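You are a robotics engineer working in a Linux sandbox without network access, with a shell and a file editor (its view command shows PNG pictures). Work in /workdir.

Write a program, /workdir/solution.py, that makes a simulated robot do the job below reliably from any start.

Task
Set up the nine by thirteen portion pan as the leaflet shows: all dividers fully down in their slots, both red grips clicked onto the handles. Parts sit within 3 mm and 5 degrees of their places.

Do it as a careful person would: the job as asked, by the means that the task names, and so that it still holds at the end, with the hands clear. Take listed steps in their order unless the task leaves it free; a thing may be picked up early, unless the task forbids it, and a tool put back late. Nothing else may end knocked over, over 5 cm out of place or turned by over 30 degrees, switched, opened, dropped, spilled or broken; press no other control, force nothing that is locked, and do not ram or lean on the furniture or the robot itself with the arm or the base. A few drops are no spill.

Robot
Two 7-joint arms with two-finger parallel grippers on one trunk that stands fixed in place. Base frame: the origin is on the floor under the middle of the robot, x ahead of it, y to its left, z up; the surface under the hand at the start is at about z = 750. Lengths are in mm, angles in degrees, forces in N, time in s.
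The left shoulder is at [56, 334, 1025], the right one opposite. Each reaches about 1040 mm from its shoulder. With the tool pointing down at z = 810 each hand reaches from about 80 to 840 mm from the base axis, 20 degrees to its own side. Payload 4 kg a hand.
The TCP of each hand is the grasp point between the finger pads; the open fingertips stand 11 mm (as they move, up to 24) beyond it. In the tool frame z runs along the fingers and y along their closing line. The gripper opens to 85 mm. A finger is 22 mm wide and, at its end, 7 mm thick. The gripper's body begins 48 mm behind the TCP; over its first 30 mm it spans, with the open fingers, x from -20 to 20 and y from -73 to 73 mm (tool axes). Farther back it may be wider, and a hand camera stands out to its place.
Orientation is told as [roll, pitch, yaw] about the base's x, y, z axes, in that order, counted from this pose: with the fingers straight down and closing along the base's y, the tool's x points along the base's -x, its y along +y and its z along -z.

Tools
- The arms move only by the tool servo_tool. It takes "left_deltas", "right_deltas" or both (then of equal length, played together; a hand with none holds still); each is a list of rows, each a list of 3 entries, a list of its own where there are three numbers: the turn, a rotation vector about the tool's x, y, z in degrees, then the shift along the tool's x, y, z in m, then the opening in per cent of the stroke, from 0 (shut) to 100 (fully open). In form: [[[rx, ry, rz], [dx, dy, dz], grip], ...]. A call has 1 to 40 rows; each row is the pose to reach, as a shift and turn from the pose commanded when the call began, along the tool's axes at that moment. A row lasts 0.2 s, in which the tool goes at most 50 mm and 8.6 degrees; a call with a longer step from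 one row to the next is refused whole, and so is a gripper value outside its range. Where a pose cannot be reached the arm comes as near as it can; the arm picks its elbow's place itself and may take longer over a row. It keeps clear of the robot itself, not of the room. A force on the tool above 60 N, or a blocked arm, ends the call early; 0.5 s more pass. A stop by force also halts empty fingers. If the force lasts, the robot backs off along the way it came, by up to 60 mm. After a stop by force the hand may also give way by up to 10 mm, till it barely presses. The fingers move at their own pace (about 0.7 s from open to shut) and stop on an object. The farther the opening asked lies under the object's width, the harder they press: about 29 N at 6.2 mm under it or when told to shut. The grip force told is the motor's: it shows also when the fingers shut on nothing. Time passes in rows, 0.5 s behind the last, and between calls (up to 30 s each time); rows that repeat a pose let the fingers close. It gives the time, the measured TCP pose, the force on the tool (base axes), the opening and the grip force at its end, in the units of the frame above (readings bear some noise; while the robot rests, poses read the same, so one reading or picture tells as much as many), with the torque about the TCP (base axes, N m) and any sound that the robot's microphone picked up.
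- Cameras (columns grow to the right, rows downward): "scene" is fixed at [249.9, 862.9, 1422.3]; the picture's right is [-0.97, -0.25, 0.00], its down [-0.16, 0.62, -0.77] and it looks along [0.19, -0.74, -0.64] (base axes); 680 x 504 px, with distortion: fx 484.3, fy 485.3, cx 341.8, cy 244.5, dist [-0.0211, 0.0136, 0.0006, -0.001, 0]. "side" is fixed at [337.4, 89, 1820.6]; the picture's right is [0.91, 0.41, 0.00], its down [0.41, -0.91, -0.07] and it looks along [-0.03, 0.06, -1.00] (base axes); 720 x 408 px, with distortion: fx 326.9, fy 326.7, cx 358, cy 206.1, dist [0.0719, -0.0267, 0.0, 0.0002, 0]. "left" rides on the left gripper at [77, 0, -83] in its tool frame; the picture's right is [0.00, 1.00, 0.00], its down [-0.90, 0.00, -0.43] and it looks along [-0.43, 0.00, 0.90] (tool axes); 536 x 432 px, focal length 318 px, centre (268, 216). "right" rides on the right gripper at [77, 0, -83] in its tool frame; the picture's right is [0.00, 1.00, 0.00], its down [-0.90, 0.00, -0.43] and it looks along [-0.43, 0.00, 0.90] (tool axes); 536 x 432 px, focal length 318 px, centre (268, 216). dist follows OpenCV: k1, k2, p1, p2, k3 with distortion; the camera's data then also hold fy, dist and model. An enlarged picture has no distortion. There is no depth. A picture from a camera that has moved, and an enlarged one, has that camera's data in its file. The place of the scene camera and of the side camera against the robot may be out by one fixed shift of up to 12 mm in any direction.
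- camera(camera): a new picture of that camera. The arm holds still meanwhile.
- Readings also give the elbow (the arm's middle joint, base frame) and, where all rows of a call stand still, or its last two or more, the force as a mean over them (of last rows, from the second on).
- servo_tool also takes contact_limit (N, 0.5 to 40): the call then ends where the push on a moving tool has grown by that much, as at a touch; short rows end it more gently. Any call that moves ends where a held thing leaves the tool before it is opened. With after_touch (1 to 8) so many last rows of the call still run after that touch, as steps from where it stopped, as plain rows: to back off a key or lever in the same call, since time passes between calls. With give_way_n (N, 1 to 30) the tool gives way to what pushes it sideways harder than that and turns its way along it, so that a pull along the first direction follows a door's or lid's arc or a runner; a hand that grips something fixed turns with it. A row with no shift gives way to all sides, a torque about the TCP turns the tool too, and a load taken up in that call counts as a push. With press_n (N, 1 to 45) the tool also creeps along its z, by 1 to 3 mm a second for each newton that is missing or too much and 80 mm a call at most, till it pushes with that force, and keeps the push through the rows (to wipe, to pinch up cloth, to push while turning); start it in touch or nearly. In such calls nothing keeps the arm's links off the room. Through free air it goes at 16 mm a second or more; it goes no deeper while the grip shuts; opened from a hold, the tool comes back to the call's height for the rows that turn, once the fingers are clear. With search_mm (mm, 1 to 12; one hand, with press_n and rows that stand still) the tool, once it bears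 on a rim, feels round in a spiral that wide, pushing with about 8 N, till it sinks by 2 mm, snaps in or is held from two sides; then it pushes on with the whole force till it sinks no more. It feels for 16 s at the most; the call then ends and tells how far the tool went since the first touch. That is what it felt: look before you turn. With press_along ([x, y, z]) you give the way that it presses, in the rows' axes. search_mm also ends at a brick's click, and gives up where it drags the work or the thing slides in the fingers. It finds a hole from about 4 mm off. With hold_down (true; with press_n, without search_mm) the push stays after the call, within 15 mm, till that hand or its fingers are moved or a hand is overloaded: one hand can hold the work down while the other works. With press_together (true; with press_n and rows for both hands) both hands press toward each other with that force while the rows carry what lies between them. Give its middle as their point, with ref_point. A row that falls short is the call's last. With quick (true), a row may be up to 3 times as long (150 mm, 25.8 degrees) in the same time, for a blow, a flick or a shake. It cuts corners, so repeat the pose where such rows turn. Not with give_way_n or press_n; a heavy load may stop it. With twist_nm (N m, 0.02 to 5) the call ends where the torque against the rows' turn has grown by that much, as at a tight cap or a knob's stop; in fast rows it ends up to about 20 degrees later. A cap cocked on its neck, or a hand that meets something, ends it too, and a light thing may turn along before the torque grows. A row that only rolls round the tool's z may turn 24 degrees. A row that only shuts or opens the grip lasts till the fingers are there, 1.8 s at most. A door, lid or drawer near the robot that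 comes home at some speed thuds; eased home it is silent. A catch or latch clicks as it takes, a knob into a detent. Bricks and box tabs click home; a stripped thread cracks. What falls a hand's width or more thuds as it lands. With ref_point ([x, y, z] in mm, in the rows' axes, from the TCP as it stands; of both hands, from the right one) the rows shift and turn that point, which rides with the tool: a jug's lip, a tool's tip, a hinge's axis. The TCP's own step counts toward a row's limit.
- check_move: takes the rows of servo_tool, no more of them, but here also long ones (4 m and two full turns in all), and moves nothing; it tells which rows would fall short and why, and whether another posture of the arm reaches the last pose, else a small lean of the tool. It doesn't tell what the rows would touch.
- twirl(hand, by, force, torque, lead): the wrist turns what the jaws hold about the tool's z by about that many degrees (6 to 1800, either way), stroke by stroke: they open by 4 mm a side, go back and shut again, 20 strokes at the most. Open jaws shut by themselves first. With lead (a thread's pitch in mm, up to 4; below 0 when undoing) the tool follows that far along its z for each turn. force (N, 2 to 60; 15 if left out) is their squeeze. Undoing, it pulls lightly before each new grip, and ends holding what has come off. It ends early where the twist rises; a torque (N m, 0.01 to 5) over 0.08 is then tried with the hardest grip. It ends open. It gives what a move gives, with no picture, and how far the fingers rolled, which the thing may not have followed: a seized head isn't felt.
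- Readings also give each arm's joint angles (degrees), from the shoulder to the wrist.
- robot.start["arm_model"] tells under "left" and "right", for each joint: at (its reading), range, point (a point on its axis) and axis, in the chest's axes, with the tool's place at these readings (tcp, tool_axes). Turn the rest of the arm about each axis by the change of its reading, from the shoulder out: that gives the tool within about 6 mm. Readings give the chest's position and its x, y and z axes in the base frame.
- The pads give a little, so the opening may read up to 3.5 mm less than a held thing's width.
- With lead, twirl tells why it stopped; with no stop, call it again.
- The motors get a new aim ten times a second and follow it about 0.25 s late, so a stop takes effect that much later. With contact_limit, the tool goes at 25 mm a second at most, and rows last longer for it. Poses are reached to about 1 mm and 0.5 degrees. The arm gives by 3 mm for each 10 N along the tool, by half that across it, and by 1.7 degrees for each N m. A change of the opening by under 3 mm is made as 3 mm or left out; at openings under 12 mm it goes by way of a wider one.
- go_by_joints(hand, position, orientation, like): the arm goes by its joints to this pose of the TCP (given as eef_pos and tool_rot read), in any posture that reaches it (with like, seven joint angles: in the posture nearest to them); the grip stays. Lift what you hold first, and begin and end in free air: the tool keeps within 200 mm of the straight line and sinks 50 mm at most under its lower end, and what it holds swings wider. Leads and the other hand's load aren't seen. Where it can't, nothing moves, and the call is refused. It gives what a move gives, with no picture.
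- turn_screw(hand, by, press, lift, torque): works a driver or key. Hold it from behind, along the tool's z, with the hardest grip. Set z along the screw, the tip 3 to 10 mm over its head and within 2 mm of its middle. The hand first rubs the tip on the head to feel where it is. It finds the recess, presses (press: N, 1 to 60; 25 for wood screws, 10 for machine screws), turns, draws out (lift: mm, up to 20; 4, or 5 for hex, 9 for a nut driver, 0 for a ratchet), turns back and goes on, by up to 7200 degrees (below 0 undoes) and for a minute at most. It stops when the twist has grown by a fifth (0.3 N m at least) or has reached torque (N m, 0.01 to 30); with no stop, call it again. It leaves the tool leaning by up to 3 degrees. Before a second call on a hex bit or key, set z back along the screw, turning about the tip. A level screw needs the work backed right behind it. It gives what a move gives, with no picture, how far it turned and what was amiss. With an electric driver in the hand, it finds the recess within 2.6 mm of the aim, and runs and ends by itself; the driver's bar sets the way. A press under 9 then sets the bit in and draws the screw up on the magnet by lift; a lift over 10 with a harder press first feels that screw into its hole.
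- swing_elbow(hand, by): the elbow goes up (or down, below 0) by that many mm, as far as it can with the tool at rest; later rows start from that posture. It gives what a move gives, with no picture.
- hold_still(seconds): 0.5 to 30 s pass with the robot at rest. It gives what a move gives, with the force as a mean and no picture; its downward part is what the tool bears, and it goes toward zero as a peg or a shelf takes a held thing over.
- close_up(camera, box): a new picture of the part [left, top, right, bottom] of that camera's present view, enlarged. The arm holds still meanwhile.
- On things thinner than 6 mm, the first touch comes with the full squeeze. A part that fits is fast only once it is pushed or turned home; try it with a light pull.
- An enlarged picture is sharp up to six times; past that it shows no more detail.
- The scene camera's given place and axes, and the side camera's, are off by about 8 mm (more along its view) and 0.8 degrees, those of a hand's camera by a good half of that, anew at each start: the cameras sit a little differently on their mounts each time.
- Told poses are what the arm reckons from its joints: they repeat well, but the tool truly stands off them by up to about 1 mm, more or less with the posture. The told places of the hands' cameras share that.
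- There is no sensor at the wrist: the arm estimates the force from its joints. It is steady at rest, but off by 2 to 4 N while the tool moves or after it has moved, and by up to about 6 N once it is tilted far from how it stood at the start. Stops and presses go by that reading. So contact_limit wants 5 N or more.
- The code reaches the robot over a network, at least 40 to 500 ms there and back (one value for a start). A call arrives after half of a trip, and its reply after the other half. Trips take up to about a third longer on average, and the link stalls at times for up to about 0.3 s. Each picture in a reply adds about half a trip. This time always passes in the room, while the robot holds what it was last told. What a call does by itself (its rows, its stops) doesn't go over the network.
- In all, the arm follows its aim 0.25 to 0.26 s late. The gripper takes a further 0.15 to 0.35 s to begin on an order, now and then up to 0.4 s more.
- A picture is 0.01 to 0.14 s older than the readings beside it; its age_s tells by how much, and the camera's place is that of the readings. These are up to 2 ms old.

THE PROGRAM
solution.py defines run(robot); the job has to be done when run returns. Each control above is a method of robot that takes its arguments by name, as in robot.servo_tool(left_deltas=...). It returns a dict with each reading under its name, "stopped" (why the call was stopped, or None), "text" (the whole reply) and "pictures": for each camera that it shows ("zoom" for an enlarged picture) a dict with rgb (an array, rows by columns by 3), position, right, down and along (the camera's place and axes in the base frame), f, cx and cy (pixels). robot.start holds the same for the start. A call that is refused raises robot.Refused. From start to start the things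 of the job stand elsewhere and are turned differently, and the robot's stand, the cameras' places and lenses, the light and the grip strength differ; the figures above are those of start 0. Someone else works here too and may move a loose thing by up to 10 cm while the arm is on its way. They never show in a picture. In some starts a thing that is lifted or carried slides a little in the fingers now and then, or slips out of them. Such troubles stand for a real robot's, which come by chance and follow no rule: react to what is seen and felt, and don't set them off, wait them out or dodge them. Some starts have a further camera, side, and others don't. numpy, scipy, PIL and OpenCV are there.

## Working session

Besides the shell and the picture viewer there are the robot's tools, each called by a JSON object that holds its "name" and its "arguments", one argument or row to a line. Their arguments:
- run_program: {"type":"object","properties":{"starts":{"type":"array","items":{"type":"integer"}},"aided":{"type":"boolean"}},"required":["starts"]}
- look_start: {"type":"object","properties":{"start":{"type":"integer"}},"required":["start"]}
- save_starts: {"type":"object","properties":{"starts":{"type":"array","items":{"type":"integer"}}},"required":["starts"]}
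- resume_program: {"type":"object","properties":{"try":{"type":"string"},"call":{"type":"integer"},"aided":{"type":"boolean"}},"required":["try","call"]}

Start 0 reads:
time_s: 0.0
left_eef_pos: [483.1, 320.1, 1064.1]
left_tool_rot: [0.0, -0.1, 0.1]
left_wrist_force: [0.0, 0.0, 0.0]
left_torque: [0.0, 0.0, 0.0]
left_grip_width: 85.2
left_gripper_force: 0.1
left_joint angles: [-43.2, 34.8, -78.7, 83.1, 34.1, 89.2, 146.4]
left_elbow: [224.2, 498.9, 1373.9]
right_eef_pos: [442.8, -123.8, 1086.0]
right_tool_rot: [0.0, 0.0, 0.1]
right_wrist_force: [0.0, 0.0, 0.0]
right_torque: [0.0, 0.0, 0.0]
right_grip_width: 85.2
right_gripper_force: 0.1
right_joint angles: [6.0, 19.9, -32.5, 78.1, 10.6, 85.0, 142.1]
right_elbow: [200.0, -322.1, 1421.9]
chest position: [-0.0, -0.0, 1024.6]
chest axes: [[1.0, 0.0004, 0.0], [-0.0004, 1.0, 0.0], [0.0, 0.0, 1.0]]
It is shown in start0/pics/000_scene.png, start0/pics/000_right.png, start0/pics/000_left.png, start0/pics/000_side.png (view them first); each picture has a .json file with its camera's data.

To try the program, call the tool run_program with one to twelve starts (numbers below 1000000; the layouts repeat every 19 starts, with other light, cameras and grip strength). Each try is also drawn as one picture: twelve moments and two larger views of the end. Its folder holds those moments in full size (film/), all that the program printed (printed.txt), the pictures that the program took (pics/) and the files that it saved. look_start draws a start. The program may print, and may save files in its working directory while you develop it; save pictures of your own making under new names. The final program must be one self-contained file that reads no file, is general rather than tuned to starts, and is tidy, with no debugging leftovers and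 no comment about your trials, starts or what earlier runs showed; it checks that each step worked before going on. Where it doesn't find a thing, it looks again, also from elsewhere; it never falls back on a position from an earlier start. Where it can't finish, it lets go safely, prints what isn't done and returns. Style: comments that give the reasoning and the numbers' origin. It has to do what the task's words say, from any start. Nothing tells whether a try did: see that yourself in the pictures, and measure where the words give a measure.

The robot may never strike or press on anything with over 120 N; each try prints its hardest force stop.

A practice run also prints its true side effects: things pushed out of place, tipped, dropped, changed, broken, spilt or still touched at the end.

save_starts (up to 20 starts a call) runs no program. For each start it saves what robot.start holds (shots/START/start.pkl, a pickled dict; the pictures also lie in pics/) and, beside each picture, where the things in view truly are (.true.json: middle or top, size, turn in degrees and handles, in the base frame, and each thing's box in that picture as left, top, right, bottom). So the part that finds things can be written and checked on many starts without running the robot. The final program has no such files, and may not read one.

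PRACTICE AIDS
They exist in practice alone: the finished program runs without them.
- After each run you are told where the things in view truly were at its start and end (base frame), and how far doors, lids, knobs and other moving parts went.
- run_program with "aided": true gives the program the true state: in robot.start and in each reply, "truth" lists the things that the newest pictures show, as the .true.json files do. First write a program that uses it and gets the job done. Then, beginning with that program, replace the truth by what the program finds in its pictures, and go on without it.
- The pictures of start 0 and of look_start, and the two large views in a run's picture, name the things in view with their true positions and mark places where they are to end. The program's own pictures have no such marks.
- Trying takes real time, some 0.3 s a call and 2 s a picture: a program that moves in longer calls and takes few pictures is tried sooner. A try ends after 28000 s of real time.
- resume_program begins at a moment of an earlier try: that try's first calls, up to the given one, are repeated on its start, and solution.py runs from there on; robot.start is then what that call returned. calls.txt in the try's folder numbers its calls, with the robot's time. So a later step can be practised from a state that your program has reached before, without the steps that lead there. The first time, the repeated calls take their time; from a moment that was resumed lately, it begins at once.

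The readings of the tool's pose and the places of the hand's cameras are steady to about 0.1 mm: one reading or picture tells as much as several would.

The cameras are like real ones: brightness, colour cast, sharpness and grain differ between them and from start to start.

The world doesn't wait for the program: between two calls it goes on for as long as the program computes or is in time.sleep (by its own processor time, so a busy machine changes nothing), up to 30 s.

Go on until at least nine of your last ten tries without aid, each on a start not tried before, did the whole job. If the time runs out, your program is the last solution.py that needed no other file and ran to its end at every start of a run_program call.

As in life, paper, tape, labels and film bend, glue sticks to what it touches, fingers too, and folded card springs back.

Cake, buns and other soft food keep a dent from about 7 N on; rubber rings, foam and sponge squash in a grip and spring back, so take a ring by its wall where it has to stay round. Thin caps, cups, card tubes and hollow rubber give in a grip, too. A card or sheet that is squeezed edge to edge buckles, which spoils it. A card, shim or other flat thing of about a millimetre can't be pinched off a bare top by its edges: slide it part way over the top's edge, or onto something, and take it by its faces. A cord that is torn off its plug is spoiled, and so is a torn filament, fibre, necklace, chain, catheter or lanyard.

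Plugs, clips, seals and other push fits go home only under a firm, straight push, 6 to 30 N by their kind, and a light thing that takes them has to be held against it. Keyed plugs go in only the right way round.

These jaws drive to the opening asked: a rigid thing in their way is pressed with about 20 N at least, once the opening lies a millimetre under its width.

```bash
cd /workdir; ls -laR . | head -60; cat start0/pics/*.json; nproc; free -g; python3 -V
```

```text
.:
total 16
drwxr-xr-x  4 agent agent 4096 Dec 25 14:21 .
drwxr-xr-x 22 root  root  4096 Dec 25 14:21 ..
drwxr-xr-x  2 agent agent 4096 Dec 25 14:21 pics
drwxr-xr-x  3 agent agent 4096 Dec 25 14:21 start0

./pics:
total 8
drwxr-xr-x 2 agent agent 4096 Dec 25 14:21 .
drwxr-xr-x 4 agent agent 4096 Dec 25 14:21 ..

./start0:
total 12
drwxr-xr-x 3 agent agent 4096 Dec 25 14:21 .
drwxr-xr-x 4 agent agent 4096 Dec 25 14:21 ..
drwxr-xr-x 2 agent agent 4096 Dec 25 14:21 pics

./start0/pics:
total 1580
drwxr-xr-x 2 agent agent   4096 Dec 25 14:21 .
drwxr-xr-x 3 agent agent   4096 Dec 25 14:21 ..
-rw-r--r-- 1 agent agent    193 Jan  1  1970 000_left.json
-rw-r--r-- 1 agent agent 324943 Jan  1  1970 000_left.png
-rw-r--r-- 1 agent agent    193 Jan  1  1970 000_right.json
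-rw-r--r-- 1 agent agent 324014 Jan  1  1970 000_right.png
-rw-r--r-- 1 agent agent    273 Jan  1  1970 000_scene.json
-rw-r--r-- 1 agent agent 536718 Jan  1  1970 000_scene.png
-rw-r--r-- 1 agent agent    268 Jan  1  1970 000_side.json
-rw-r--r-- 1 agent agent 396239 Jan  1  1970 000_side.png
{"position": [405.8, 319.8, 1146.4], "right": [-0.0026, 1.0, 0.0014], "down": [0.9021, 0.0017, 0.4315], "along": [0.4315, 0.0024, -0.9021], "f": 318.1, "cx": 268.0, "cy": 216.0, "age_s": 0.024}{"position": [366.2, -124.2, 1168.9], "right": [-0.0016, 1.0, 0.0018], "down": [0.9026, 0.0006, 0.4306], "along": [0.4306, 0.0022, -0.9026], "f": 318.1, "cx": 268.0, "cy": 216.0, "age_s": 0.02}{"position": [249.9, 862.9, 1422.3], "right": [-0.9678, -0.2518, 0.0], "down": [-0.1621, 0.6233, -0.765], "along": [0.1926, -0.7404, -0.644], "f": 484.3, "cx": 341.8, "cy": 244.5, "fy": 485.3, "dist": [-0.0211, 0.0136, 0.0006, -0.001, 0], "model": "radial", "age_s": 0.086}{"position": [337.4, 89.0, 1820.6], "right": [0.9101, 0.4145, 0.0], "down": [0.4135, -0.9078, -0.0698], "along": [-0.0289, 0.0635, -0.9976], "f": 326.9, "cx": 358.0, "cy": 206.1, "fy": 326.7, "dist": [0.0719, -0.0267, 0.0, 0.0002, 0], "model": "radial", "age_s": 0.11}2
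               total        used        free      shared  buff/cache   available
Mem:               3           0           3           0           0           3
Swap:              0           0           0
Python 3.13.15
```

View /workdir/start0/pics/000_scene.png

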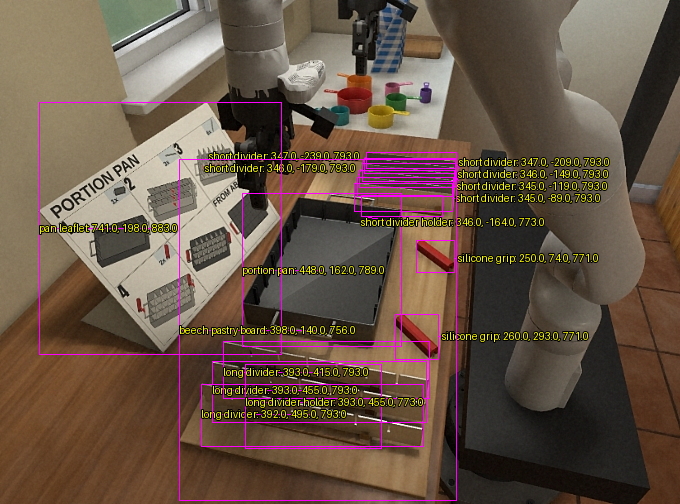

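View /workdir/start0/pics/000_right.png

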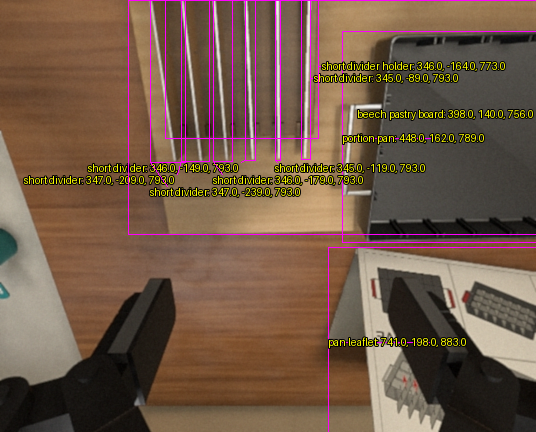

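View /workdir/start0/pics/000_left.png

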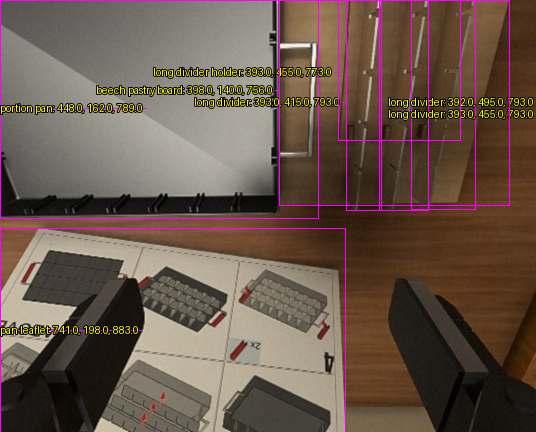

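View /workdir/start0/pics/000_side.png

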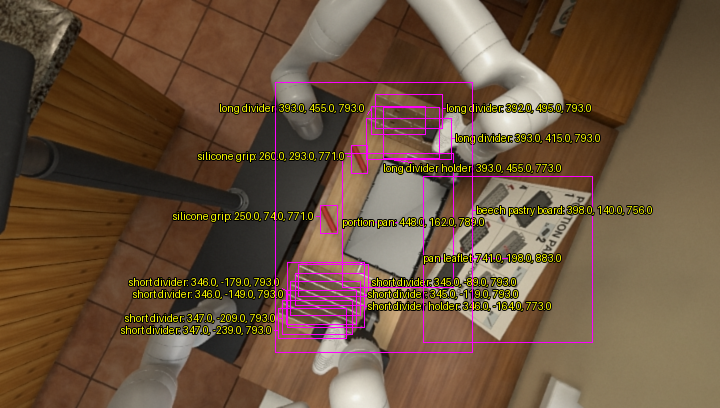

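{"name": "save_starts", "arguments": {
  "starts": [0,1,2,3,4,5,6,7,8,9,10,11,12,13,14,15,16,17,18]
}}

```text
shots/0: start.pkl, pics/000_scene.true.json, pics/000_right.true.json, pics/000_left.true.json, pics/000_side.true.json
shots/1: start.pkl, pics/000_scene.true.json, pics/000_right.true.json, pics/000_left.true.json, pics/000_side.true.json
shots/2: start.pkl, pics/000_scene.true.json, pics/000_right.true.json, pics/000_left.true.json, pics/000_side.true.json
shots/3: start.pkl, pics/000_scene.true.json, pics/000_right.true.json, pics/000_left.true.json, pics/000_side.true.json
shots/4: start.pkl, pics/000_scene.true.json, pics/000_right.true.json, pics/000_left.true.json, pics/000_side.true.json
shots/5: start.pkl, pics/000_scene.true.json, pics/000_right.true.json, pics/000_left.true.json, pics/000_side.true.json
shots/6: start.pkl, pics/000_scene.true.json, pics/000_right.true.json, pics/000_left.true.json, pics/000_side.true.json
shots/7: start.pkl, pics/000_scene.true.json, pics/000_right.true.json, pics/000_left.true.json, pics/000_side.true.json
shots/8: start.pkl, pics/000_scene.true.json, pics/000_right.true.json, pics/000_left.true.json, pics/000_side.true.json
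shots/9: start.pkl, pics/000_scene.true.json, pics/000_right.true.json, pics/000_left.true.json, pics/000_side.true.json
shots/10: start.pkl, pics/000_scene.true.json, pics/000_right.true.json, pics/000_left.true.json, pics/000_side.true.json
shots/11: start.pkl, pics/000_scene.true.json, pics/000_right.true.json, pics/000_left.true.json, pics/000_side.true.json
shots/12: start.pkl, pics/000_scene.true.json, pics/000_right.true.json, pics/000_left.true.json, pics/000_side.true.json
shots/13: start.pkl, pics/000_scene.true.json, pics/000_right.true.json, pics/000_left.true.json, pics/000_side.true.json
shots/14: start.pkl, pics/000_scene.true.json, pics/000_right.true.json, pics/000_left.true.json, pics/000_side.true.json
shots/15: start.pkl, pics/000_scene.true.json, pics/000_right.true.json, pics/000_left.true.json, pics/000_side.true.json
shots/16: start.pkl, pics/000_scene.true.json, pics/000_right.true.json, pics/000_left.true.json, pics/000_side.true.json
shots/17: start.pkl, pics/000_scene.true.json, pics/000_right.true.json, pics/000_left.true.json, pics/000_side.true.json
shots/18: start.pkl, pics/000_scene.true.json, pics/000_right.true.json, pics/000_left.true.json, pics/000_side.true.json
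```

```bash
cd /workdir; ls shots/0 shots/0/pics; python3 -c "
import json,pickle
print(open('shots/0/pics/000_scene.true.json').read())
d=pickle.load(open('shots/0/start.pkl','rb'))
for k,v in d.items():
    if k=='pictures':
        for c,p in v.items(): print(c,{a:(b.shape if hasattr(b,'shape') else b) for a,b in p.items()})
    else: print(k,repr(v))
"; pip list 2>/dev/null
```

```text
shots/0:
pics
start.pkl

shots/0/pics:
000_left.json
000_left.png
000_left.true.json
000_right.json
000_right.png
000_right.true.json
000_scene.json
000_scene.png
000_scene.true.json
000_side.json
000_side.png
000_side.true.json
{"time_s": 0.0, "things": [{"name": "portion pan", "centre": [448.0, 162.0, 789.0], "size": [406.0, 235.0, 54.0], "yaw": -89.0, "tilt": 0, "foot_top_z": [762.0, 816.0], "box": [242, 193, 401, 346]}, {"name": "long divider", "centre": [392.0, 495.0, 793.0], "size": [328.0, 2.0, 46.0], "yaw": 1.0, "tilt": 0, "foot_top_z": [770.0, 816.0], "box": [201, 384, 423, 446]}, {"name": "long divider", "centre": [393.0, 455.0, 793.0], "size": [328.0, 2.0, 46.0], "yaw": 1.0, "tilt": 0, "foot_top_z": [770.0, 816.0], "box": [212, 361, 426, 422]}, {"name": "long divider", "centre": [393.0, 415.0, 793.0], "size": [328.0, 2.0, 46.0], "yaw": 1.0, "tilt": 0, "foot_top_z": [770.0, 816.0], "box": [223, 341, 429, 398]}, {"name": "short divider", "centre": [345.0, -89.0, 793.0], "size": [227.0, 2.0, 46.0], "yaw": 1.0, "tilt": 0, "foot_top_z": [770.0, 816.0], "box": [354, 183, 452, 211]}, {"name": "short divider", "centre": [345.0, -119.0, 793.0], "size": [227.0, 2.0, 46.0], "yaw": 1.0, "tilt": 0, "foot_top_z": [770.0, 816.0], "box": [357, 177, 453, 196]}, {"name": "short divider", "centre": [346.0, -149.0, 793.0], "size": [227.0, 2.0, 46.0], "yaw": 1.0, "tilt": 0, "foot_top_z": [770.0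, 816.0], "box": [359, 170, 454, 187]}, {"name": "short divider", "centre": [346.0, -179.0, 793.0], "size": [227.0, 2.0, 46.0], "yaw": 1.0, "tilt": 0, "foot_top_z": [770.0, 816.0], "box": [362, 163, 455, 181]}, {"name": "short divider", "centre": [347.0, -209.0, 793.0], "size": [227.0, 2.0, 46.0], "yaw": 1.0, "tilt": 0, "foot_top_z": [770.0, 816.0], "box": [364, 158, 455, 173]}, {"name": "short divider", "centre": [347.0, -239.0, 793.0], "size": [227.0, 2.0, 46.0], "yaw": 1.0, "tilt": 0, "foot_top_z": [770.0, 816.0], "box": [366, 152, 456, 168]}, {"name": "silicone grip", "centre": [260.0, 293.0, 771.0], "size": [20.0, 90.0, 19.0], "yaw": -131.0, "tilt": 0, "foot_top_z": [762.0, 781.0], "box": [395, 314, 438, 359]}, {"name": "silicone grip", "centre": [250.0, 74.0, 771.0], "size": [20.0, 90.0, 19.0], "yaw": -130.0, "tilt": 0, "foot_top_z": [762.0, 781.0], "box": [416, 240, 454, 272]}, {"name": "short divider holder", "centre": [346.0, -164.0, 773.0], "size": [180.0, 190.0, 22.0], "yaw": -89.0, "tilt": 0, "foot_top_z": [762.0, 784.0], "box": [361, 195, 442, 216]}, {"name": "long divider holder", "centre": [393.0, 455.0, 773.0], "size": [110.0, 190.0, 22.0], "yaw": -89.0, "tilt": 0, "foot_top_z": [762.0, 784.0], "box": [245, 364, 381, 448]}, {"name": "pan leaflet", "centre": [741.0, 198.0, 883.0], "size": [420.0, 193.0, 265.0], "yaw": -99.0, "tilt": 0, "foot_top_z": [750.0, 1015.0], "box": [39, 102, 281, 354]}, {"name": "beech pastry board", "centre": [398.0, 140.0, 756.0], "size": [840.0, 360.0, 12.0], "yaw": -89.0, "tilt": 0, "foot_top_z": [750.0, 762.0], "box": [179, 159, 456, 500]}]}
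stopped None
text 'time_s: 0.0\nleft_eef_pos: [483.1, 320.1, 1064.1]\nleft_tool_rot: [0.0, -0.1, 0.1]\nleft_wrist_force: [0.0, 0.0, 0.0]\nleft_torque: [0.0, 0.0, 0.0]\nleft_grip_width: 85.2\nleft_gripper_force: 0.1\nleft_joint angles: [-43.2, 34.8, -78.7, 83.1, 34.1, 89.2, 146.4]\nleft_elbow: [224.2, 498.9, 1373.9]\nright_eef_pos: [442.8, -123.8, 1086.0]\nright_tool_rot: [0.0, 0.0, 0.1]\nright_wrist_force: [0.0, 0.0, 0.0]\nright_torque: [0.0, 0.0, 0.0]\nright_grip_width: 85.2\nright_gripper_force: 0.1\nright_joint angles: [6.0, 19.9, -32.5, 78.1, 10.6, 85.0, 142.1]\nright_elbow: [200.0, -322.1, 1421.9]\nchest position: [-0.0, -0.0, 1024.6]\nchest axes: [[1.0, 0.0004, 0.0], [-0.0004, 1.0, 0.0], [0.0, 0.0, 1.0]]'
time_s 0.0
left_eef_pos [483.1, 320.1, 1064.1]
left_tool_rot [0.0, -0.1, 0.1]
left_wrist_force [0.0, 0.0, 0.0]
left_torque [0.0, 0.0, 0.0]
left_grip_width 85.2
left_gripper_force 0.1
left_joint angles [-43.2, 34.8, -78.7, 83.1, 34.1, 89.2, 146.4]
left_elbow [224.2, 498.9, 1373.9]
right_eef_pos [442.8, -123.8, 1086.0]
right_tool_rot [0.0, 0.0, 0.1]
right_wrist_force [0.0, 0.0, 0.0]
right_torque [0.0, 0.0, 0.0]
right_grip_width 85.2
right_gripper_force 0.1
right_joint angles [6.0, 19.9, -32.5, 78.1, 10.6, 85.0, 142.1]
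right_elbow [200.0, -322.1, 1421.9]
chest position [-0.0, -0.0, 1024.6]
chest axes [[1.0, 0.0004, 0.0], [-0.0004, 1.0, 0.0], [0.0, 0.0, 1.0]]
scene {'position': (3,), 'right': (3,), 'down': (3,), 'along': (3,), 'f': 484.3, 'cx': 341.8, 'cy': 244.5, 'fy': 485.3, 'dist': (5,), 'model': 'radial', 'age_s': 0.086, 'rgb': (504, 680, 3)}
right {'position': (3,), 'right': (3,), 'down': (3,), 'along': (3,), 'f': 318.1, 'cx': 268.0, 'cy': 216.0, 'age_s': 0.02, 'rgb': (432, 536, 3)}
left {'position': (3,), 'right': (3,), 'down': (3,), 'along': (3,), 'f': 318.1, 'cx': 268.0, 'cy': 216.0, 'age_s': 0.024, 'rgb': (432, 536, 3)}
side {'position': (3,), 'right': (3,), 'down': (3,), 'along': (3,), 'f': 326.9, 'cx': 358.0, 'cy': 206.1, 'fy': 326.7, 'dist': (5,), 'model': 'radial', 'age_s': 0.11, 'rgb': (408, 720, 3)}
arm_model {'left': {'at': [-43.25, 34.79, -78.72, 83.09, 34.06, 89.23, 146.36], 'range': [[-175.0, 175.0], [-126.0, 126.0], [-175.0, 175.0], [2.0, 145.0], [-175.0, 175.0], [-117.0, 117.0], [-175.0, 175.0]], 'point': [[60.0, 330.0, -128.4], [56.3, 333.9, 0.0], [139.4, 420.8, 172.8], [224.0, 498.6, 349.1], [394.7, 379.0, 350.1], [482.9, 320.3, 348.9], [483.0, 320.1, 181.4]], 'axis': [[0.0, 0.0, -1.0], [-0.6851, 0.7284, 0.0], [0.4157, 0.391, 0.8212], [0.4526, 0.6942, -0.5596], [0.8332, -0.5529, -0.0121], [0.5529, 0.8332, 0.0006], [0.0014, -0.0002, -1.0]], 'slides': [False, False, False, False, False, False, False], 'tcp': [483.2, 320.0, 39.4], 'tool_axes': [[-1.0, -0.0012, -0.0014], [-0.0012, 1.0, -0.0002], [0.0014, -0.0002, -1.0]]}, 'right': {'at': [6.05, 19.87, -32.51, 78.15, 10.56, 84.98, 142.11], 'range': [[-175.0, 175.0], [-126.0, 126.0], [-175.0, 175.0], [2.0, 145.0], [-175.0, 175.0], [-117.0, 117.0], [-175.0, 175.0]], 'point': [[60.0, -330.0, -128.4], [60.6, -335.3, 0.0],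 [132.3, -334.2, 197.9], [199.7, -321.6, 396.9], [359.7, -189.0, 379.9], [442.8, -124.0, 370.6], [442.7, -123.8, 203.2]], 'axis': [[0.0, 0.0, 1.0], [-0.1054, 0.9944, 0.0], [-0.338, -0.0358, -0.9405], [-0.5915, 0.7853, 0.1827], [-0.7859, -0.6122, 0.0873], [-0.6146, 0.7889, 0.0001], [-0.0001, -0.0002, 1.0]], 'slides': [False, False, False, False, False, False, False], 'tcp': [442.7, -123.8, 61.1], 'tool_axes': [[-1.0, -0.0005, -0.0001], [-0.0005, 1.0, 0.0002], [0.0001, 0.0002, -1.0]]}}
```

```bash
cd /workdir; python3 -c "
import json,pickle,glob
for s in range(19):
    print('== start',s)
    d=pickle.load(open(f'shots/{s}/start.pkl','rb'))
    print(' L',d['left_eef_pos'],'R',d['right_eef_pos'],'chest',d['chest position'],d['chest axes'][0],{c:(p['position'].round().tolist(),p['rgb'].shape[:2],round(p['f'])) for c,p in d['pictures'].items()})
    seen={}
    for f in glob.glob(f'shots/{s}/pics/*.true.json'):
        for t in json.load(open(f))['things']:
            seen[(t['name'],tuple(t['centre']))]=t
    for k in sorted(seen):
        t=seen[k]
        if 'divider' in t['name'] and 'holder' not in t['name']: continue
        print('  ',t['name'],t['centre'],t['size'],t['yaw'],t['tilt'])
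    print('   n long',sum(k[0]=='long divider' for k in seen),'n short',sum(k[0]=='short divider' for k in seen), set((k[0],tuple(t['size'])) for k,t in seen.items() if k[0].endswith('divider')))
"; python3 -c "
import cv2,scipy,numpy,PIL; print(cv2.__version__,scipy.__version__,numpy.__version__,PIL.__version__)
import matplotlib"
```

```text
== start 0
 L [483.1, 320.1, 1064.1] R [442.8, -123.8, 1086.0] chest [-0.0, -0.0, 1024.6] [1.0, 0.0004, 0.0] {'scene': ([250.0, 863.0, 1422.0], (504, 680), 484), 'right': ([366.0, -124.0, 1169.0], (432, 536), 318), 'left': ([406.0, 320.0, 1146.0], (432, 536), 318), 'side': ([337.0, 89.0, 1821.0], (408, 720), 327)}
   beech pastry board [398.0, 140.0, 756.0] [840.0, 360.0, 12.0] -89.0 0
   long divider holder [393.0, 455.0, 773.0] [110.0, 190.0, 22.0] -89.0 0
   pan leaflet [741.0, 198.0, 883.0] [420.0, 193.0, 265.0] -99.0 0
   portion pan [448.0, 162.0, 789.0] [406.0, 235.0, 54.0] -89.0 0
   short divider holder [346.0, -164.0, 773.0] [180.0, 190.0, 22.0] -89.0 0
   silicone grip [250.0, 74.0, 771.0] [20.0, 90.0, 19.0] -130.0 0
   silicone grip [260.0, 293.0, 771.0] [20.0, 90.0, 19.0] -131.0 0
   n long 3 n short 6 {('long divider', (328.0, 2.0, 46.0)), ('short divider', (227.0, 2.0, 46.0))}
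== start 1
 L [441.8, 127.1, 1076.9] R [415.2, -197.5, 1073.5] chest [0.1, 0.1, 1024.8] [1.0, 0.0004, 0.0] {'scene': ([217.0, 976.0, 1621.0], (504, 680), 671), 'right': ([339.0, -198.0, 1156.0], (432, 536), 318), 'left': ([365.0, 126.0, 1159.0], (432, 536), 318), 'side': ([774.0, 189.0, 1766.0], (408, 720), 442)}
   beech pastry board [554.0, -3.0, 756.0] [840.0, 360.0, 12.0] -90.0 0
   long divider holder [554.0, 312.0, 773.0] [110.0, 190.0, 22.0] -90.0 0
   portion pan [604.0, 19.0, 789.0] [406.0, 235.0, 54.0] -90.0 0
   short divider holder [496.0, -306.0, 773.0] [180.0, 190.0, 22.0] -90.0 0
   silicone grip [386.0, 35.0, 771.0] [20.0, 90.0, 19.0] 167.0 0
   silicone grip [419.0, -88.0, 771.0] [20.0, 90.0, 19.0] 0.0 0
   n long 3 n short 6 {('long divider', (328.0, 2.0, 46.0)), ('short divider', (227.0, 2.0, 46.0))}
== start 2
 L [451.5, 86.8, 1067.8] R [478.1, -258.2, 1051.0] chest [-0.1, 0.1, 1024.6] [1.0, 0.0004, 0.0] {'scene': ([220.0, 610.0, 1539.0], (504, 680), 511), 'right': ([402.0, -258.0, 1134.0], (432, 536), 318), 'left': ([375.0, 86.0, 1149.0], (432, 536), 318), 'side': ([140.0, -180.0, 1781.0], (408, 720), 425)}
   beech pastry board [442.0, -12.0, 756.0] [840.0, 360.0, 12.0] -90.0 0
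   long divider holder [443.0, 303.0, 773.0] [110.0, 190.0, 22.0] -90.0 0
   pan leaflet [747.0, -22.0, 883.0] [420.0, 193.0, 265.0] -90.0 0
   portion pan [492.0, 10.0, 789.0] [406.0, 235.0, 54.0] -90.0 0
   short divider holder [383.0, -315.0, 773.0] [180.0, 190.0, 22.0] -90.0 0
   silicone grip [288.0, 75.0, 771.0] [20.0, 90.0, 19.0] 24.0 0
   silicone grip [295.0, -31.0, 771.0] [20.0, 90.0, 19.0] -100.0 0
   n long 3 n short 6 {('long divider', (328.0, 2.0, 46.0)), ('short divider', (227.0, 2.0, 46.0))}
== start 3
 L [507.2, 194.2, 1034.8] R [408.6, -211.8, 1088.4] chest [-0.0, -0.0, 1024.9] [1.0, 0.0004, 0.0] {'scene': ([640.0, -649.0, 1459.0], (504, 680), 566), 'right': ([331.0, -211.0, 1171.0], (432, 536), 318), 'left': ([431.0, 195.0, 1117.0], (432, 536), 318), 'side': ([149.0, 642.0, 1596.0], (408, 720), 391)}
   beech pastry board [400.0, 72.0, 756.0] [840.0, 360.0, 12.0] -90.0 0
   long divider holder [400.0, 387.0, 773.0] [110.0, 190.0, 22.0] -90.0 0
   pan leaflet [744.0, 179.0, 883.0] [420.0, 193.0, 265.0] -85.0 0
   portion pan [450.0, 94.0, 789.0] [406.0, 235.0, 54.0] -90.0 0
   short divider holder [342.0, -231.0, 773.0] [180.0, 190.0, 22.0] -90.0 0
   silicone grip [240.0, 180.0, 771.0] [20.0, 90.0, 19.0] 140.0 0
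   silicone grip [253.0, 5.0, 771.0] [20.0, 90.0, 19.0] 137.0 0
   n long 3 n short 6 {('long divider', (328.0, 2.0, 46.0)), ('short divider', (227.0, 2.0, 46.0))}
== start 4
 L [446.1, 112.8, 1112.9] R [387.7, -248.3, 1110.5] chest [-0.1, 0.0, 1024.9] [1.0, 0.0, 0.0] {'scene': ([232.0, 612.0, 1434.0], (504, 680), 514), 'right': ([311.0, -249.0, 1193.0], (432, 536), 318), 'left': ([368.0, 112.0, 1195.0], (432, 536), 318), 'side': ([605.0, -119.0, 1824.0], (408, 720), 539)}
   beech pastry board [549.0, -63.0, 756.0] [840.0, 360.0, 12.0] -90.0 0
   long divider holder [550.0, 252.0, 773.0] [110.0, 190.0, 22.0] -90.0 0
   portion pan [599.0, -41.0, 789.0] [406.0, 235.0, 54.0] -90.0 0
   short divider holder [491.0, -366.0, 773.0] [180.0, 190.0, 22.0] -90.0 0
   silicone grip [397.0, 99.0, 771.0] [20.0, 90.0, 19.0] -16.0 0
   silicone grip [448.0, -135.0, 771.0] [20.0, 90.0, 19.0] 13.0 0
   n long 3 n short 6 {('long divider', (328.0, 2.0, 46.0)), ('short divider', (227.0, 2.0, 46.0))}
== start 5
 L [456.2, 296.3, 1051.5] R [454.9, -63.3, 1023.0] chest [0.0, -0.1, 1024.8] [1.0, 0.0, 0.0] {'scene': ([-130.0, -248.0, 1481.0], (504, 680), 602), 'right': ([379.0, -63.0, 1106.0], (432, 536), 318), 'left': ([380.0, 295.0, 1133.0], (432, 536), 318), 'side': ([223.0, 156.0, 1801.0], (408, 720), 539)}
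   beech pastry board [449.0, 180.0, 756.0] [840.0, 360.0, 12.0] -89.0 0
   long divider holder [445.0, 495.0, 773.0] [110.0, 190.0, 22.0] -89.0 0
   pan leaflet [773.0, 181.0, 883.0] [420.0, 193.0, 265.0] -97.0 0
   portion pan [498.0, 202.0, 789.0] [406.0, 235.0, 54.0] -89.0 0
   short divider holder [395.0, -124.0, 773.0] [180.0, 190.0, 22.0] -89.0 0
   silicone grip [302.0, 56.0, 771.0] [20.0, 90.0, 19.0] -176.0 0
   silicone grip [317.0, 246.0, 771.0] [20.0, 90.0, 19.0] -44.0 0
   n long 3 n short 6 {('long divider', (328.0, 2.0, 46.0)), ('short divider', (227.0, 2.0, 46.0))}
== start 6
 L [448.4, 101.2, 1039.0] R [469.5, -273.1, 1065.3] chest [0.1, -0.0, 1024.7] [1.0, 0.0004, 0.0] {'scene': ([204.0, 624.0, 1516.0], (504, 680), 557), 'right': ([393.0, -274.0, 1148.0], (432, 536), 318), 'left': ([371.0, 101.0, 1121.0], (432, 536), 318), 'side': ([92.0, -179.0, 2115.0], (408, 720), 539)}
   beech pastry board [545.0, 13.0, 756.0] [840.0, 360.0, 12.0] -90.0 0
   long divider holder [547.0, 328.0, 773.0] [110.0, 190.0, 22.0] -90.0 0
   portion pan [595.0, 34.0, 789.0] [406.0, 235.0, 54.0] -90.0 0
   short divider holder [485.0, -290.0, 773.0] [180.0, 190.0, 22.0] -90.0 0
   silicone grip [386.0, 135.0, 771.0] [20.0, 90.0, 19.0] 17.0 0
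   silicone grip [418.0, -19.0, 771.0] [20.0, 90.0, 19.0] -59.0 0
   n long 3 n short 6 {('long divider', (328.0, 2.0, 46.0)), ('short divider', (227.0, 2.0, 46.0))}
== start 7
 L [512.0, 181.9, 1020.8] R [456.8, -293.9, 1021.8] chest [0.1, -0.0, 1024.7] [1.0, 0.0004, 0.0] {'scene': ([24.0, -366.0, 1644.0], (504, 680), 494), 'right': ([380.0, -294.0, 1105.0], (432, 536), 318), 'left': ([435.0, 181.0, 1103.0], (432, 536), 318), 'side': ([-66.0, 74.0, 2084.0], (408, 720), 539)}
   beech pastry board [448.0, 25.0, 756.0] [840.0, 360.0, 12.0] -89.0 0
   long divider holder [444.0, 340.0, 773.0] [110.0, 190.0, 22.0] -89.0 0
   pan leaflet [787.0, 37.0, 883.0] [420.0, 193.0, 265.0] -92.0 0
   portion pan [498.0, 48.0, 789.0] [406.0, 235.0, 54.0] -89.0 0
   short divider holder [394.0, -279.0, 773.0] [180.0, 190.0, 22.0] -89.0 0
   silicone grip [275.0, 124.0, 771.0] [20.0, 90.0, 19.0] 1.0 0
   silicone grip [294.0, -141.0, 771.0] [20.0, 90.0, 19.0] -128.0 0
   n long 3 n short 6 {('long divider', (328.0, 2.0, 46.0)), ('short divider', (227.0, 2.0, 46.0))}
== start 8
 L [527.6, 130.2, 1024.6] R [391.9, -241.6, 1105.4] chest [0.2, 0.0, 1024.8] [1.0, 0.0004, 0.0] {'scene': ([24.0, -776.0, 1372.0], (504, 680), 615), 'right': ([314.0, -242.0, 1188.0], (432, 536), 318), 'left': ([450.0, 131.0, 1107.0], (432, 536), 318), 'side': ([202.0, 45.0, 2192.0], (408, 720), 539)}
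   beech pastry board [396.0, -22.0, 756.0] [840.0, 360.0, 12.0] -90.0 0
   long divider holder [396.0, 293.0, 773.0] [110.0, 190.0, 22.0] -90.0 0
   pan leaflet [726.0, 9.0, 883.0] [420.0, 193.0, 265.0] -82.0 0
   portion pan [446.0, 0.0, 789.0] [406.0, 235.0, 54.0] -90.0 0
   short divider holder [338.0, -325.0, 773.0] [180.0, 190.0, 22.0] -90.0 0
   silicone grip [222.0, 71.0, 771.0] [20.0, 90.0, 19.0] -11.0 0
   silicone grip [241.0, -101.0, 771.0] [20.0, 90.0, 19.0] -159.0 0
   n long 3 n short 6 {('long divider', (328.0, 2.0, 46.0)), ('short divider', (227.0, 2.0, 46.0))}
== start 9
 L [489.3, 235.0, 1024.9] R [426.0, -173.7, 1107.6] chest [-0.2, -0.0, 1024.7] [1.0, 0.0004, 0.0] {'scene': ([118.0, -926.0, 1633.0], (504, 680), 671), 'right': ([349.0, -174.0, 1190.0], (432, 536), 318), 'left': ([412.0, 236.0, 1107.0], (432, 536), 318), 'side': ([111.0, 299.0, 2110.0], (408, 720), 539)}
   beech pastry board [545.0, 71.0, 756.0] [840.0, 360.0, 12.0] -90.0 0
   long divider holder [545.0, 386.0, 773.0] [110.0, 190.0, 22.0] -90.0 0
   portion pan [595.0, 93.0, 789.0] [406.0, 235.0, 54.0] -90.0 0
   short divider holder [487.0, -232.0, 773.0] [180.0, 190.0, 22.0] -90.0 0
   silicone grip [399.0, 112.0, 771.0] [20.0, 90.0, 19.0] 48.0 0
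   silicone grip [404.0, -81.0, 771.0] [20.0, 90.0, 19.0] 88.0 0
   n long 3 n short 6 {('long divider', (328.0, 2.0, 46.0)), ('short divider', (227.0, 2.0, 46.0))}
== start 10
 L [497.3, 382.3, 1055.1] R [534.0, -99.3, 1018.3] chest [-0.1, -0.1, 1024.9] [1.0, 0.0, 0.0] {'scene': ([-112.0, -238.0, 1512.0], (504, 680), 604), 'right': ([457.0, -99.0, 1101.0], (432, 536), 318), 'left': ([420.0, 383.0, 1137.0], (432, 536), 318), 'side': ([78.0, -165.0, 2078.0], (408, 720), 530)}
   beech pastry board [452.0, 162.0, 756.0] [840.0, 360.0, 12.0] -90.0 0
   long divider holder [450.0, 477.0, 773.0] [110.0, 190.0, 22.0] -90.0 0
   pan leaflet [790.0, 163.0, 883.0] [420.0, 193.0, 265.0] -98.0 0
   portion pan [502.0, 185.0, 789.0] [406.0, 235.0, 54.0] -90.0 0
   short divider holder [395.0, -141.0, 773.0] [180.0, 190.0, 22.0] -90.0 0
   silicone grip [306.0, 319.0, 771.0] [20.0, 90.0, 19.0] 73.0 0
   silicone grip [311.0, 119.0, 771.0] [20.0, 90.0, 19.0] -79.0 0
   n long 3 n short 6 {('long divider', (328.0, 2.0, 46.0)), ('short divider', (227.0, 2.0, 46.0))}
== start 11
 L [476.7, 261.0, 1030.6] R [431.9, -157.6, 1068.4] chest [-0.1, -0.0, 1024.9] [1.0, 0.0, 0.0] {'scene': ([281.0, 839.0, 1420.0], (504, 680), 504), 'right': ([356.0, -158.0, 1151.0], (432, 536), 318), 'left': ([400.0, 260.0, 1112.0], (432, 536), 318), 'side': ([130.0, -35.0, 1769.0], (408, 720), 383)}
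   beech pastry board [451.0, 115.0, 756.0] [840.0, 360.0, 12.0] -90.0 0
   long divider holder [451.0, 430.0, 773.0] [110.0, 190.0, 22.0] -90.0 0
   pan leaflet [772.0, 157.0, 883.0] [420.0, 193.0, 265.0] -94.0 0
   portion pan [501.0, 137.0, 789.0] [406.0, 235.0, 54.0] -90.0 0
   short divider holder [393.0, -188.0, 773.0] [180.0, 190.0, 22.0] -90.0 0
   silicone grip [318.0, 270.0, 771.0] [20.0, 90.0, 19.0] 163.0 0
   silicone grip [338.0, 6.0, 771.0] [20.0, 90.0, 19.0] 167.0 0
   n long 3 n short 6 {('long divider', (328.0, 2.0, 46.0)), ('short divider', (227.0, 2.0, 46.0))}
== start 12
 L [507.0, 440.1, 1085.3] R [450.7, -89.5, 1072.1] chest [0.1, -0.0, 1024.9] [1.0, 0.0, 0.0] {'scene': ([786.0, -359.0, 1548.0], (504, 680), 569), 'right': ([374.0, -90.0, 1155.0], (432, 536), 318), 'left': ([430.0, 440.0, 1167.0], (432, 536), 318), 'side': ([162.0, -74.0, 1768.0], (408, 720), 350)}
   beech pastry board [449.0, 190.0, 756.0] [840.0, 360.0, 12.0] -90.0 0
   long divider holder [451.0, 505.0, 773.0] [110.0, 190.0, 22.0] -90.0 0
   portion pan [499.0, 212.0, 789.0] [406.0, 235.0, 54.0] -90.0 0
   short divider holder [389.0, -113.0, 773.0] [180.0, 190.0, 22.0] -90.0 0
   silicone grip [311.0, 333.0, 771.0] [20.0, 90.0, 19.0] -59.0 0
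   silicone grip [313.0, 106.0, 771.0] [20.0, 90.0, 19.0] 0.0 0
   n long 3 n short 6 {('long divider', (328.0, 2.0, 46.0)), ('short divider', (227.0, 2.0, 46.0))}
== start 13
 L [458.6, 291.5, 1088.2] R [522.4, -148.8, 1027.9] chest [0.1, 0.1, 1024.8] [1.0, 0.0004, 0.0] {'scene': ([1054.0, 402.0, 1623.0], (504, 680), 514), 'right': ([445.0, -148.0, 1111.0], (432, 536), 318), 'left': ([382.0, 292.0, 1170.0], (432, 536), 318), 'side': ([93.0, 933.0, 2279.0], (408, 720), 539)}
   beech pastry board [595.0, 121.0, 756.0] [840.0, 360.0, 12.0] -90.0 0
   long divider holder [595.0, 436.0, 773.0] [110.0, 190.0, 22.0] -90.0 0
   portion pan [645.0, 143.0, 789.0] [406.0, 235.0, 54.0] -90.0 0
   short divider holder [537.0, -182.0, 773.0] [180.0, 190.0, 22.0] -90.0 0
   silicone grip [435.0, 101.0, 771.0] [20.0, 90.0, 19.0] 1.0 0
   silicone grip [472.0, 221.0, 771.0] [20.0, 90.0, 19.0] 141.0 0
   n long 3 n short 6 {('long divider', (328.0, 2.0, 46.0)), ('short divider', (227.0, 2.0, 46.0))}
== start 14
 L [500.9, 406.0, 1057.0] R [373.1, -46.8, 1041.8] chest [0.1, 0.1, 1024.6] [1.0, 0.0, 0.0] {'scene': ([-86.0, 938.0, 1691.0], (504, 680), 671), 'right': ([296.0, -46.0, 1125.0], (432, 536), 318), 'left': ([425.0, 406.0, 1139.0], (432, 536), 318), 'side': ([207.0, 470.0, 2100.0], (408, 720), 539)}
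   beech pastry board [546.0, 172.0, 756.0] [840.0, 360.0, 12.0] -90.0 0
   long divider holder [543.0, 487.0, 773.0] [110.0, 190.0, 22.0] -90.0 0
   portion pan [595.0, 194.0, 789.0] [406.0, 235.0, 54.0] -90.0 0
   short divider holder [490.0, -132.0, 773.0] [180.0, 190.0, 22.0] -90.0 0
   silicone grip [394.0, 8.0, 771.0] [20.0, 90.0, 19.0] 121.0 0
   silicone grip [410.0, 256.0, 771.0] [20.0, 90.0, 19.0] 0.0 0
   n long 3 n short 6 {('long divider', (328.0, 2.0, 46.0)), ('short divider', (227.0, 2.0, 46.0))}
== start 15
 L [442.9, 124.8, 1071.5] R [499.2, -214.3, 1010.7] chest [0.0, 0.0, 1024.9] [1.0, 0.0004, 0.0] {'scene': ([466.0, 722.0, 1530.0], (504, 680), 498), 'right': ([422.0, -215.0, 1093.0], (432, 536), 318), 'left': ([365.0, 124.0, 1153.0], (432, 536), 318), 'side': ([233.0, -188.0, 1822.0], (408, 720), 376)}
   beech pastry board [403.0, 50.0, 756.0] [840.0, 360.0, 12.0] -91.0 0
   long divider holder [407.0, 365.0, 773.0] [110.0, 190.0, 22.0] -91.0 0
   pan leaflet [749.0, 83.0, 883.0] [420.0, 193.0, 265.0] -83.0 0
   portion pan [454.0, 71.0, 789.0] [406.0, 235.0, 54.0] -91.0 0
   short divider holder [342.0, -253.0, 773.0] [180.0, 190.0, 22.0] -91.0 0
   silicone grip [247.0, -60.0, 771.0] [20.0, 90.0, 19.0] 60.0 0
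   silicone grip [277.0, 96.0, 771.0] [20.0, 90.0, 19.0] -109.0 0
   n long 3 n short 6 {('long divider', (328.0, 2.0, 46.0)), ('short divider', (227.0, 2.0, 46.0))}
== start 16
 L [534.6, 97.8, 1009.5] R [454.1, -298.5, 1092.0] chest [-0.0, 0.0, 1024.8] [1.0, 0.0004, 0.0] {'scene': ([-99.0, -809.0, 2258.0], (504, 680), 671), 'right': ([377.0, -299.0, 1174.0], (432, 536), 318), 'left': ([457.0, 97.0, 1091.0], (432, 536), 318), 'side': ([73.0, -27.0, 2095.0], (408, 720), 539)}
   beech pastry board [596.0, -42.0, 756.0] [840.0, 360.0, 12.0] -89.0 0
   long divider holder [592.0, 273.0, 773.0] [110.0, 190.0, 22.0] -89.0 0
   pan leaflet [924.0, 110.0, 883.0] [420.0, 193.0, 265.0] -86.0 0
   portion pan [645.0, -20.0, 789.0] [406.0, 235.0, 54.0] -89.0 0
   short divider holder [541.0, -346.0, 773.0] [180.0, 190.0, 22.0] -89.0 0
   silicone grip [437.0, -85.0, 771.0] [20.0, 90.0, 19.0] 152.0 0
   silicone grip [455.0, 75.0, 771.0] [20.0, 90.0, 19.0] -123.0 0
   n long 3 n short 6 {('long divider', (328.0, 2.0, 46.0)), ('short divider', (227.0, 2.0, 46.0))}
== start 17
 L [492.3, 230.4, 1031.0] R [434.4, -150.5, 1086.5] chest [-0.3, 0.0, 1024.6] [1.0, 0.0004, 0.0] {'scene': ([-374.0, 966.0, 1987.0], (504, 680), 671), 'right': ([357.0, -151.0, 1169.0], (432, 536), 318), 'left': ([415.0, 230.0, 1113.0], (432, 536), 318), 'side': ([724.0, 5.0, 1795.0], (408, 720), 539)}
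   beech pastry board [545.0, 71.0, 756.0] [840.0, 360.0, 12.0] -90.0 0
   long divider holder [545.0, 386.0, 773.0] [110.0, 190.0, 22.0] -90.0 0
   pan leaflet [850.0, 116.0, 883.0] [420.0, 193.0, 265.0] -92.0 0
   portion pan [595.0, 93.0, 789.0] [406.0, 235.0, 54.0] -90.0 0
   short divider holder [487.0, -232.0, 773.0] [180.0, 190.0, 22.0] -90.0 0
   silicone grip [407.0, -64.0, 771.0] [20.0, 90.0, 19.0] -37.0 0
   silicone grip [409.0, 116.0, 771.0] [20.0, 90.0, 19.0] -90.0 0
   n long 3 n short 6 {('long divider', (328.0, 2.0, 46.0)), ('short divider', (227.0, 2.0, 46.0))}
== start 18
 L [462.3, 284.4, 1081.0] R [528.4, -126.3, 1027.6] chest [0.1, 0.0, 1024.9] [1.0, 0.0004, 0.0] {'scene': ([-16.0, -338.0, 1537.0], (504, 680), 532), 'right': ([451.0, -127.0, 1110.0], (432, 536), 318), 'left': ([385.0, 285.0, 1163.0], (432, 536), 318), 'side': ([44.0, 42.0, 2117.0], (408, 720), 539)}
   beech pastry board [457.0, 168.0, 756.0] [840.0, 360.0, 12.0] -90.0 0
   long divider holder [457.0, 483.0, 773.0] [110.0, 190.0, 22.0] -90.0 0
   pan leaflet [770.0, 132.0, 883.0] [420.0, 193.0, 265.0] -92.0 0
   portion pan [507.0, 190.0, 789.0] [406.0, 235.0, 54.0] -90.0 0
   short divider holder [399.0, -135.0, 773.0] [180.0, 190.0, 22.0] -90.0 0
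   silicone grip [306.0, 273.0, 771.0] [20.0, 90.0, 19.0] 127.0 0
   silicone grip [314.0, 134.0, 771.0] [20.0, 90.0, 19.0] -29.0 0
   n long 3 n short 6 {('long divider', (328.0, 2.0, 46.0)), ('short divider', (227.0, 2.0, 46.0))}
4.12.0 1.16.1 2.3.5 12.3.0Traceback (most recent call last):
  File "<string>", line 3, in <module>
    import matplotlib
ModuleNotFoundError: No module named 'matplotlib'
```

```bash
cd /workdir; mkdir -p v; python3 -c "
import pickle,cv2,numpy as np
ims=[]
for s in range(19):
    d=pickle.load(open(f'shots/{s}/start.pkl','rb'))
    im=cv2.resize(d['pictures']['scene']['rgb'],(510,378),interpolation=cv2.INTER_AREA)[...,::-1].copy()
    cv2.putText(im,str(s),(5,25),0,1,(0,255,255),2)
    ims.append(im)
ims.append(ims[0]*0)
cv2.imwrite('v/a.png',np.vstack([np.hstack(ims[i*4:i*4+4]) for i in range(5)]))
"
```

```text
(no output)
```

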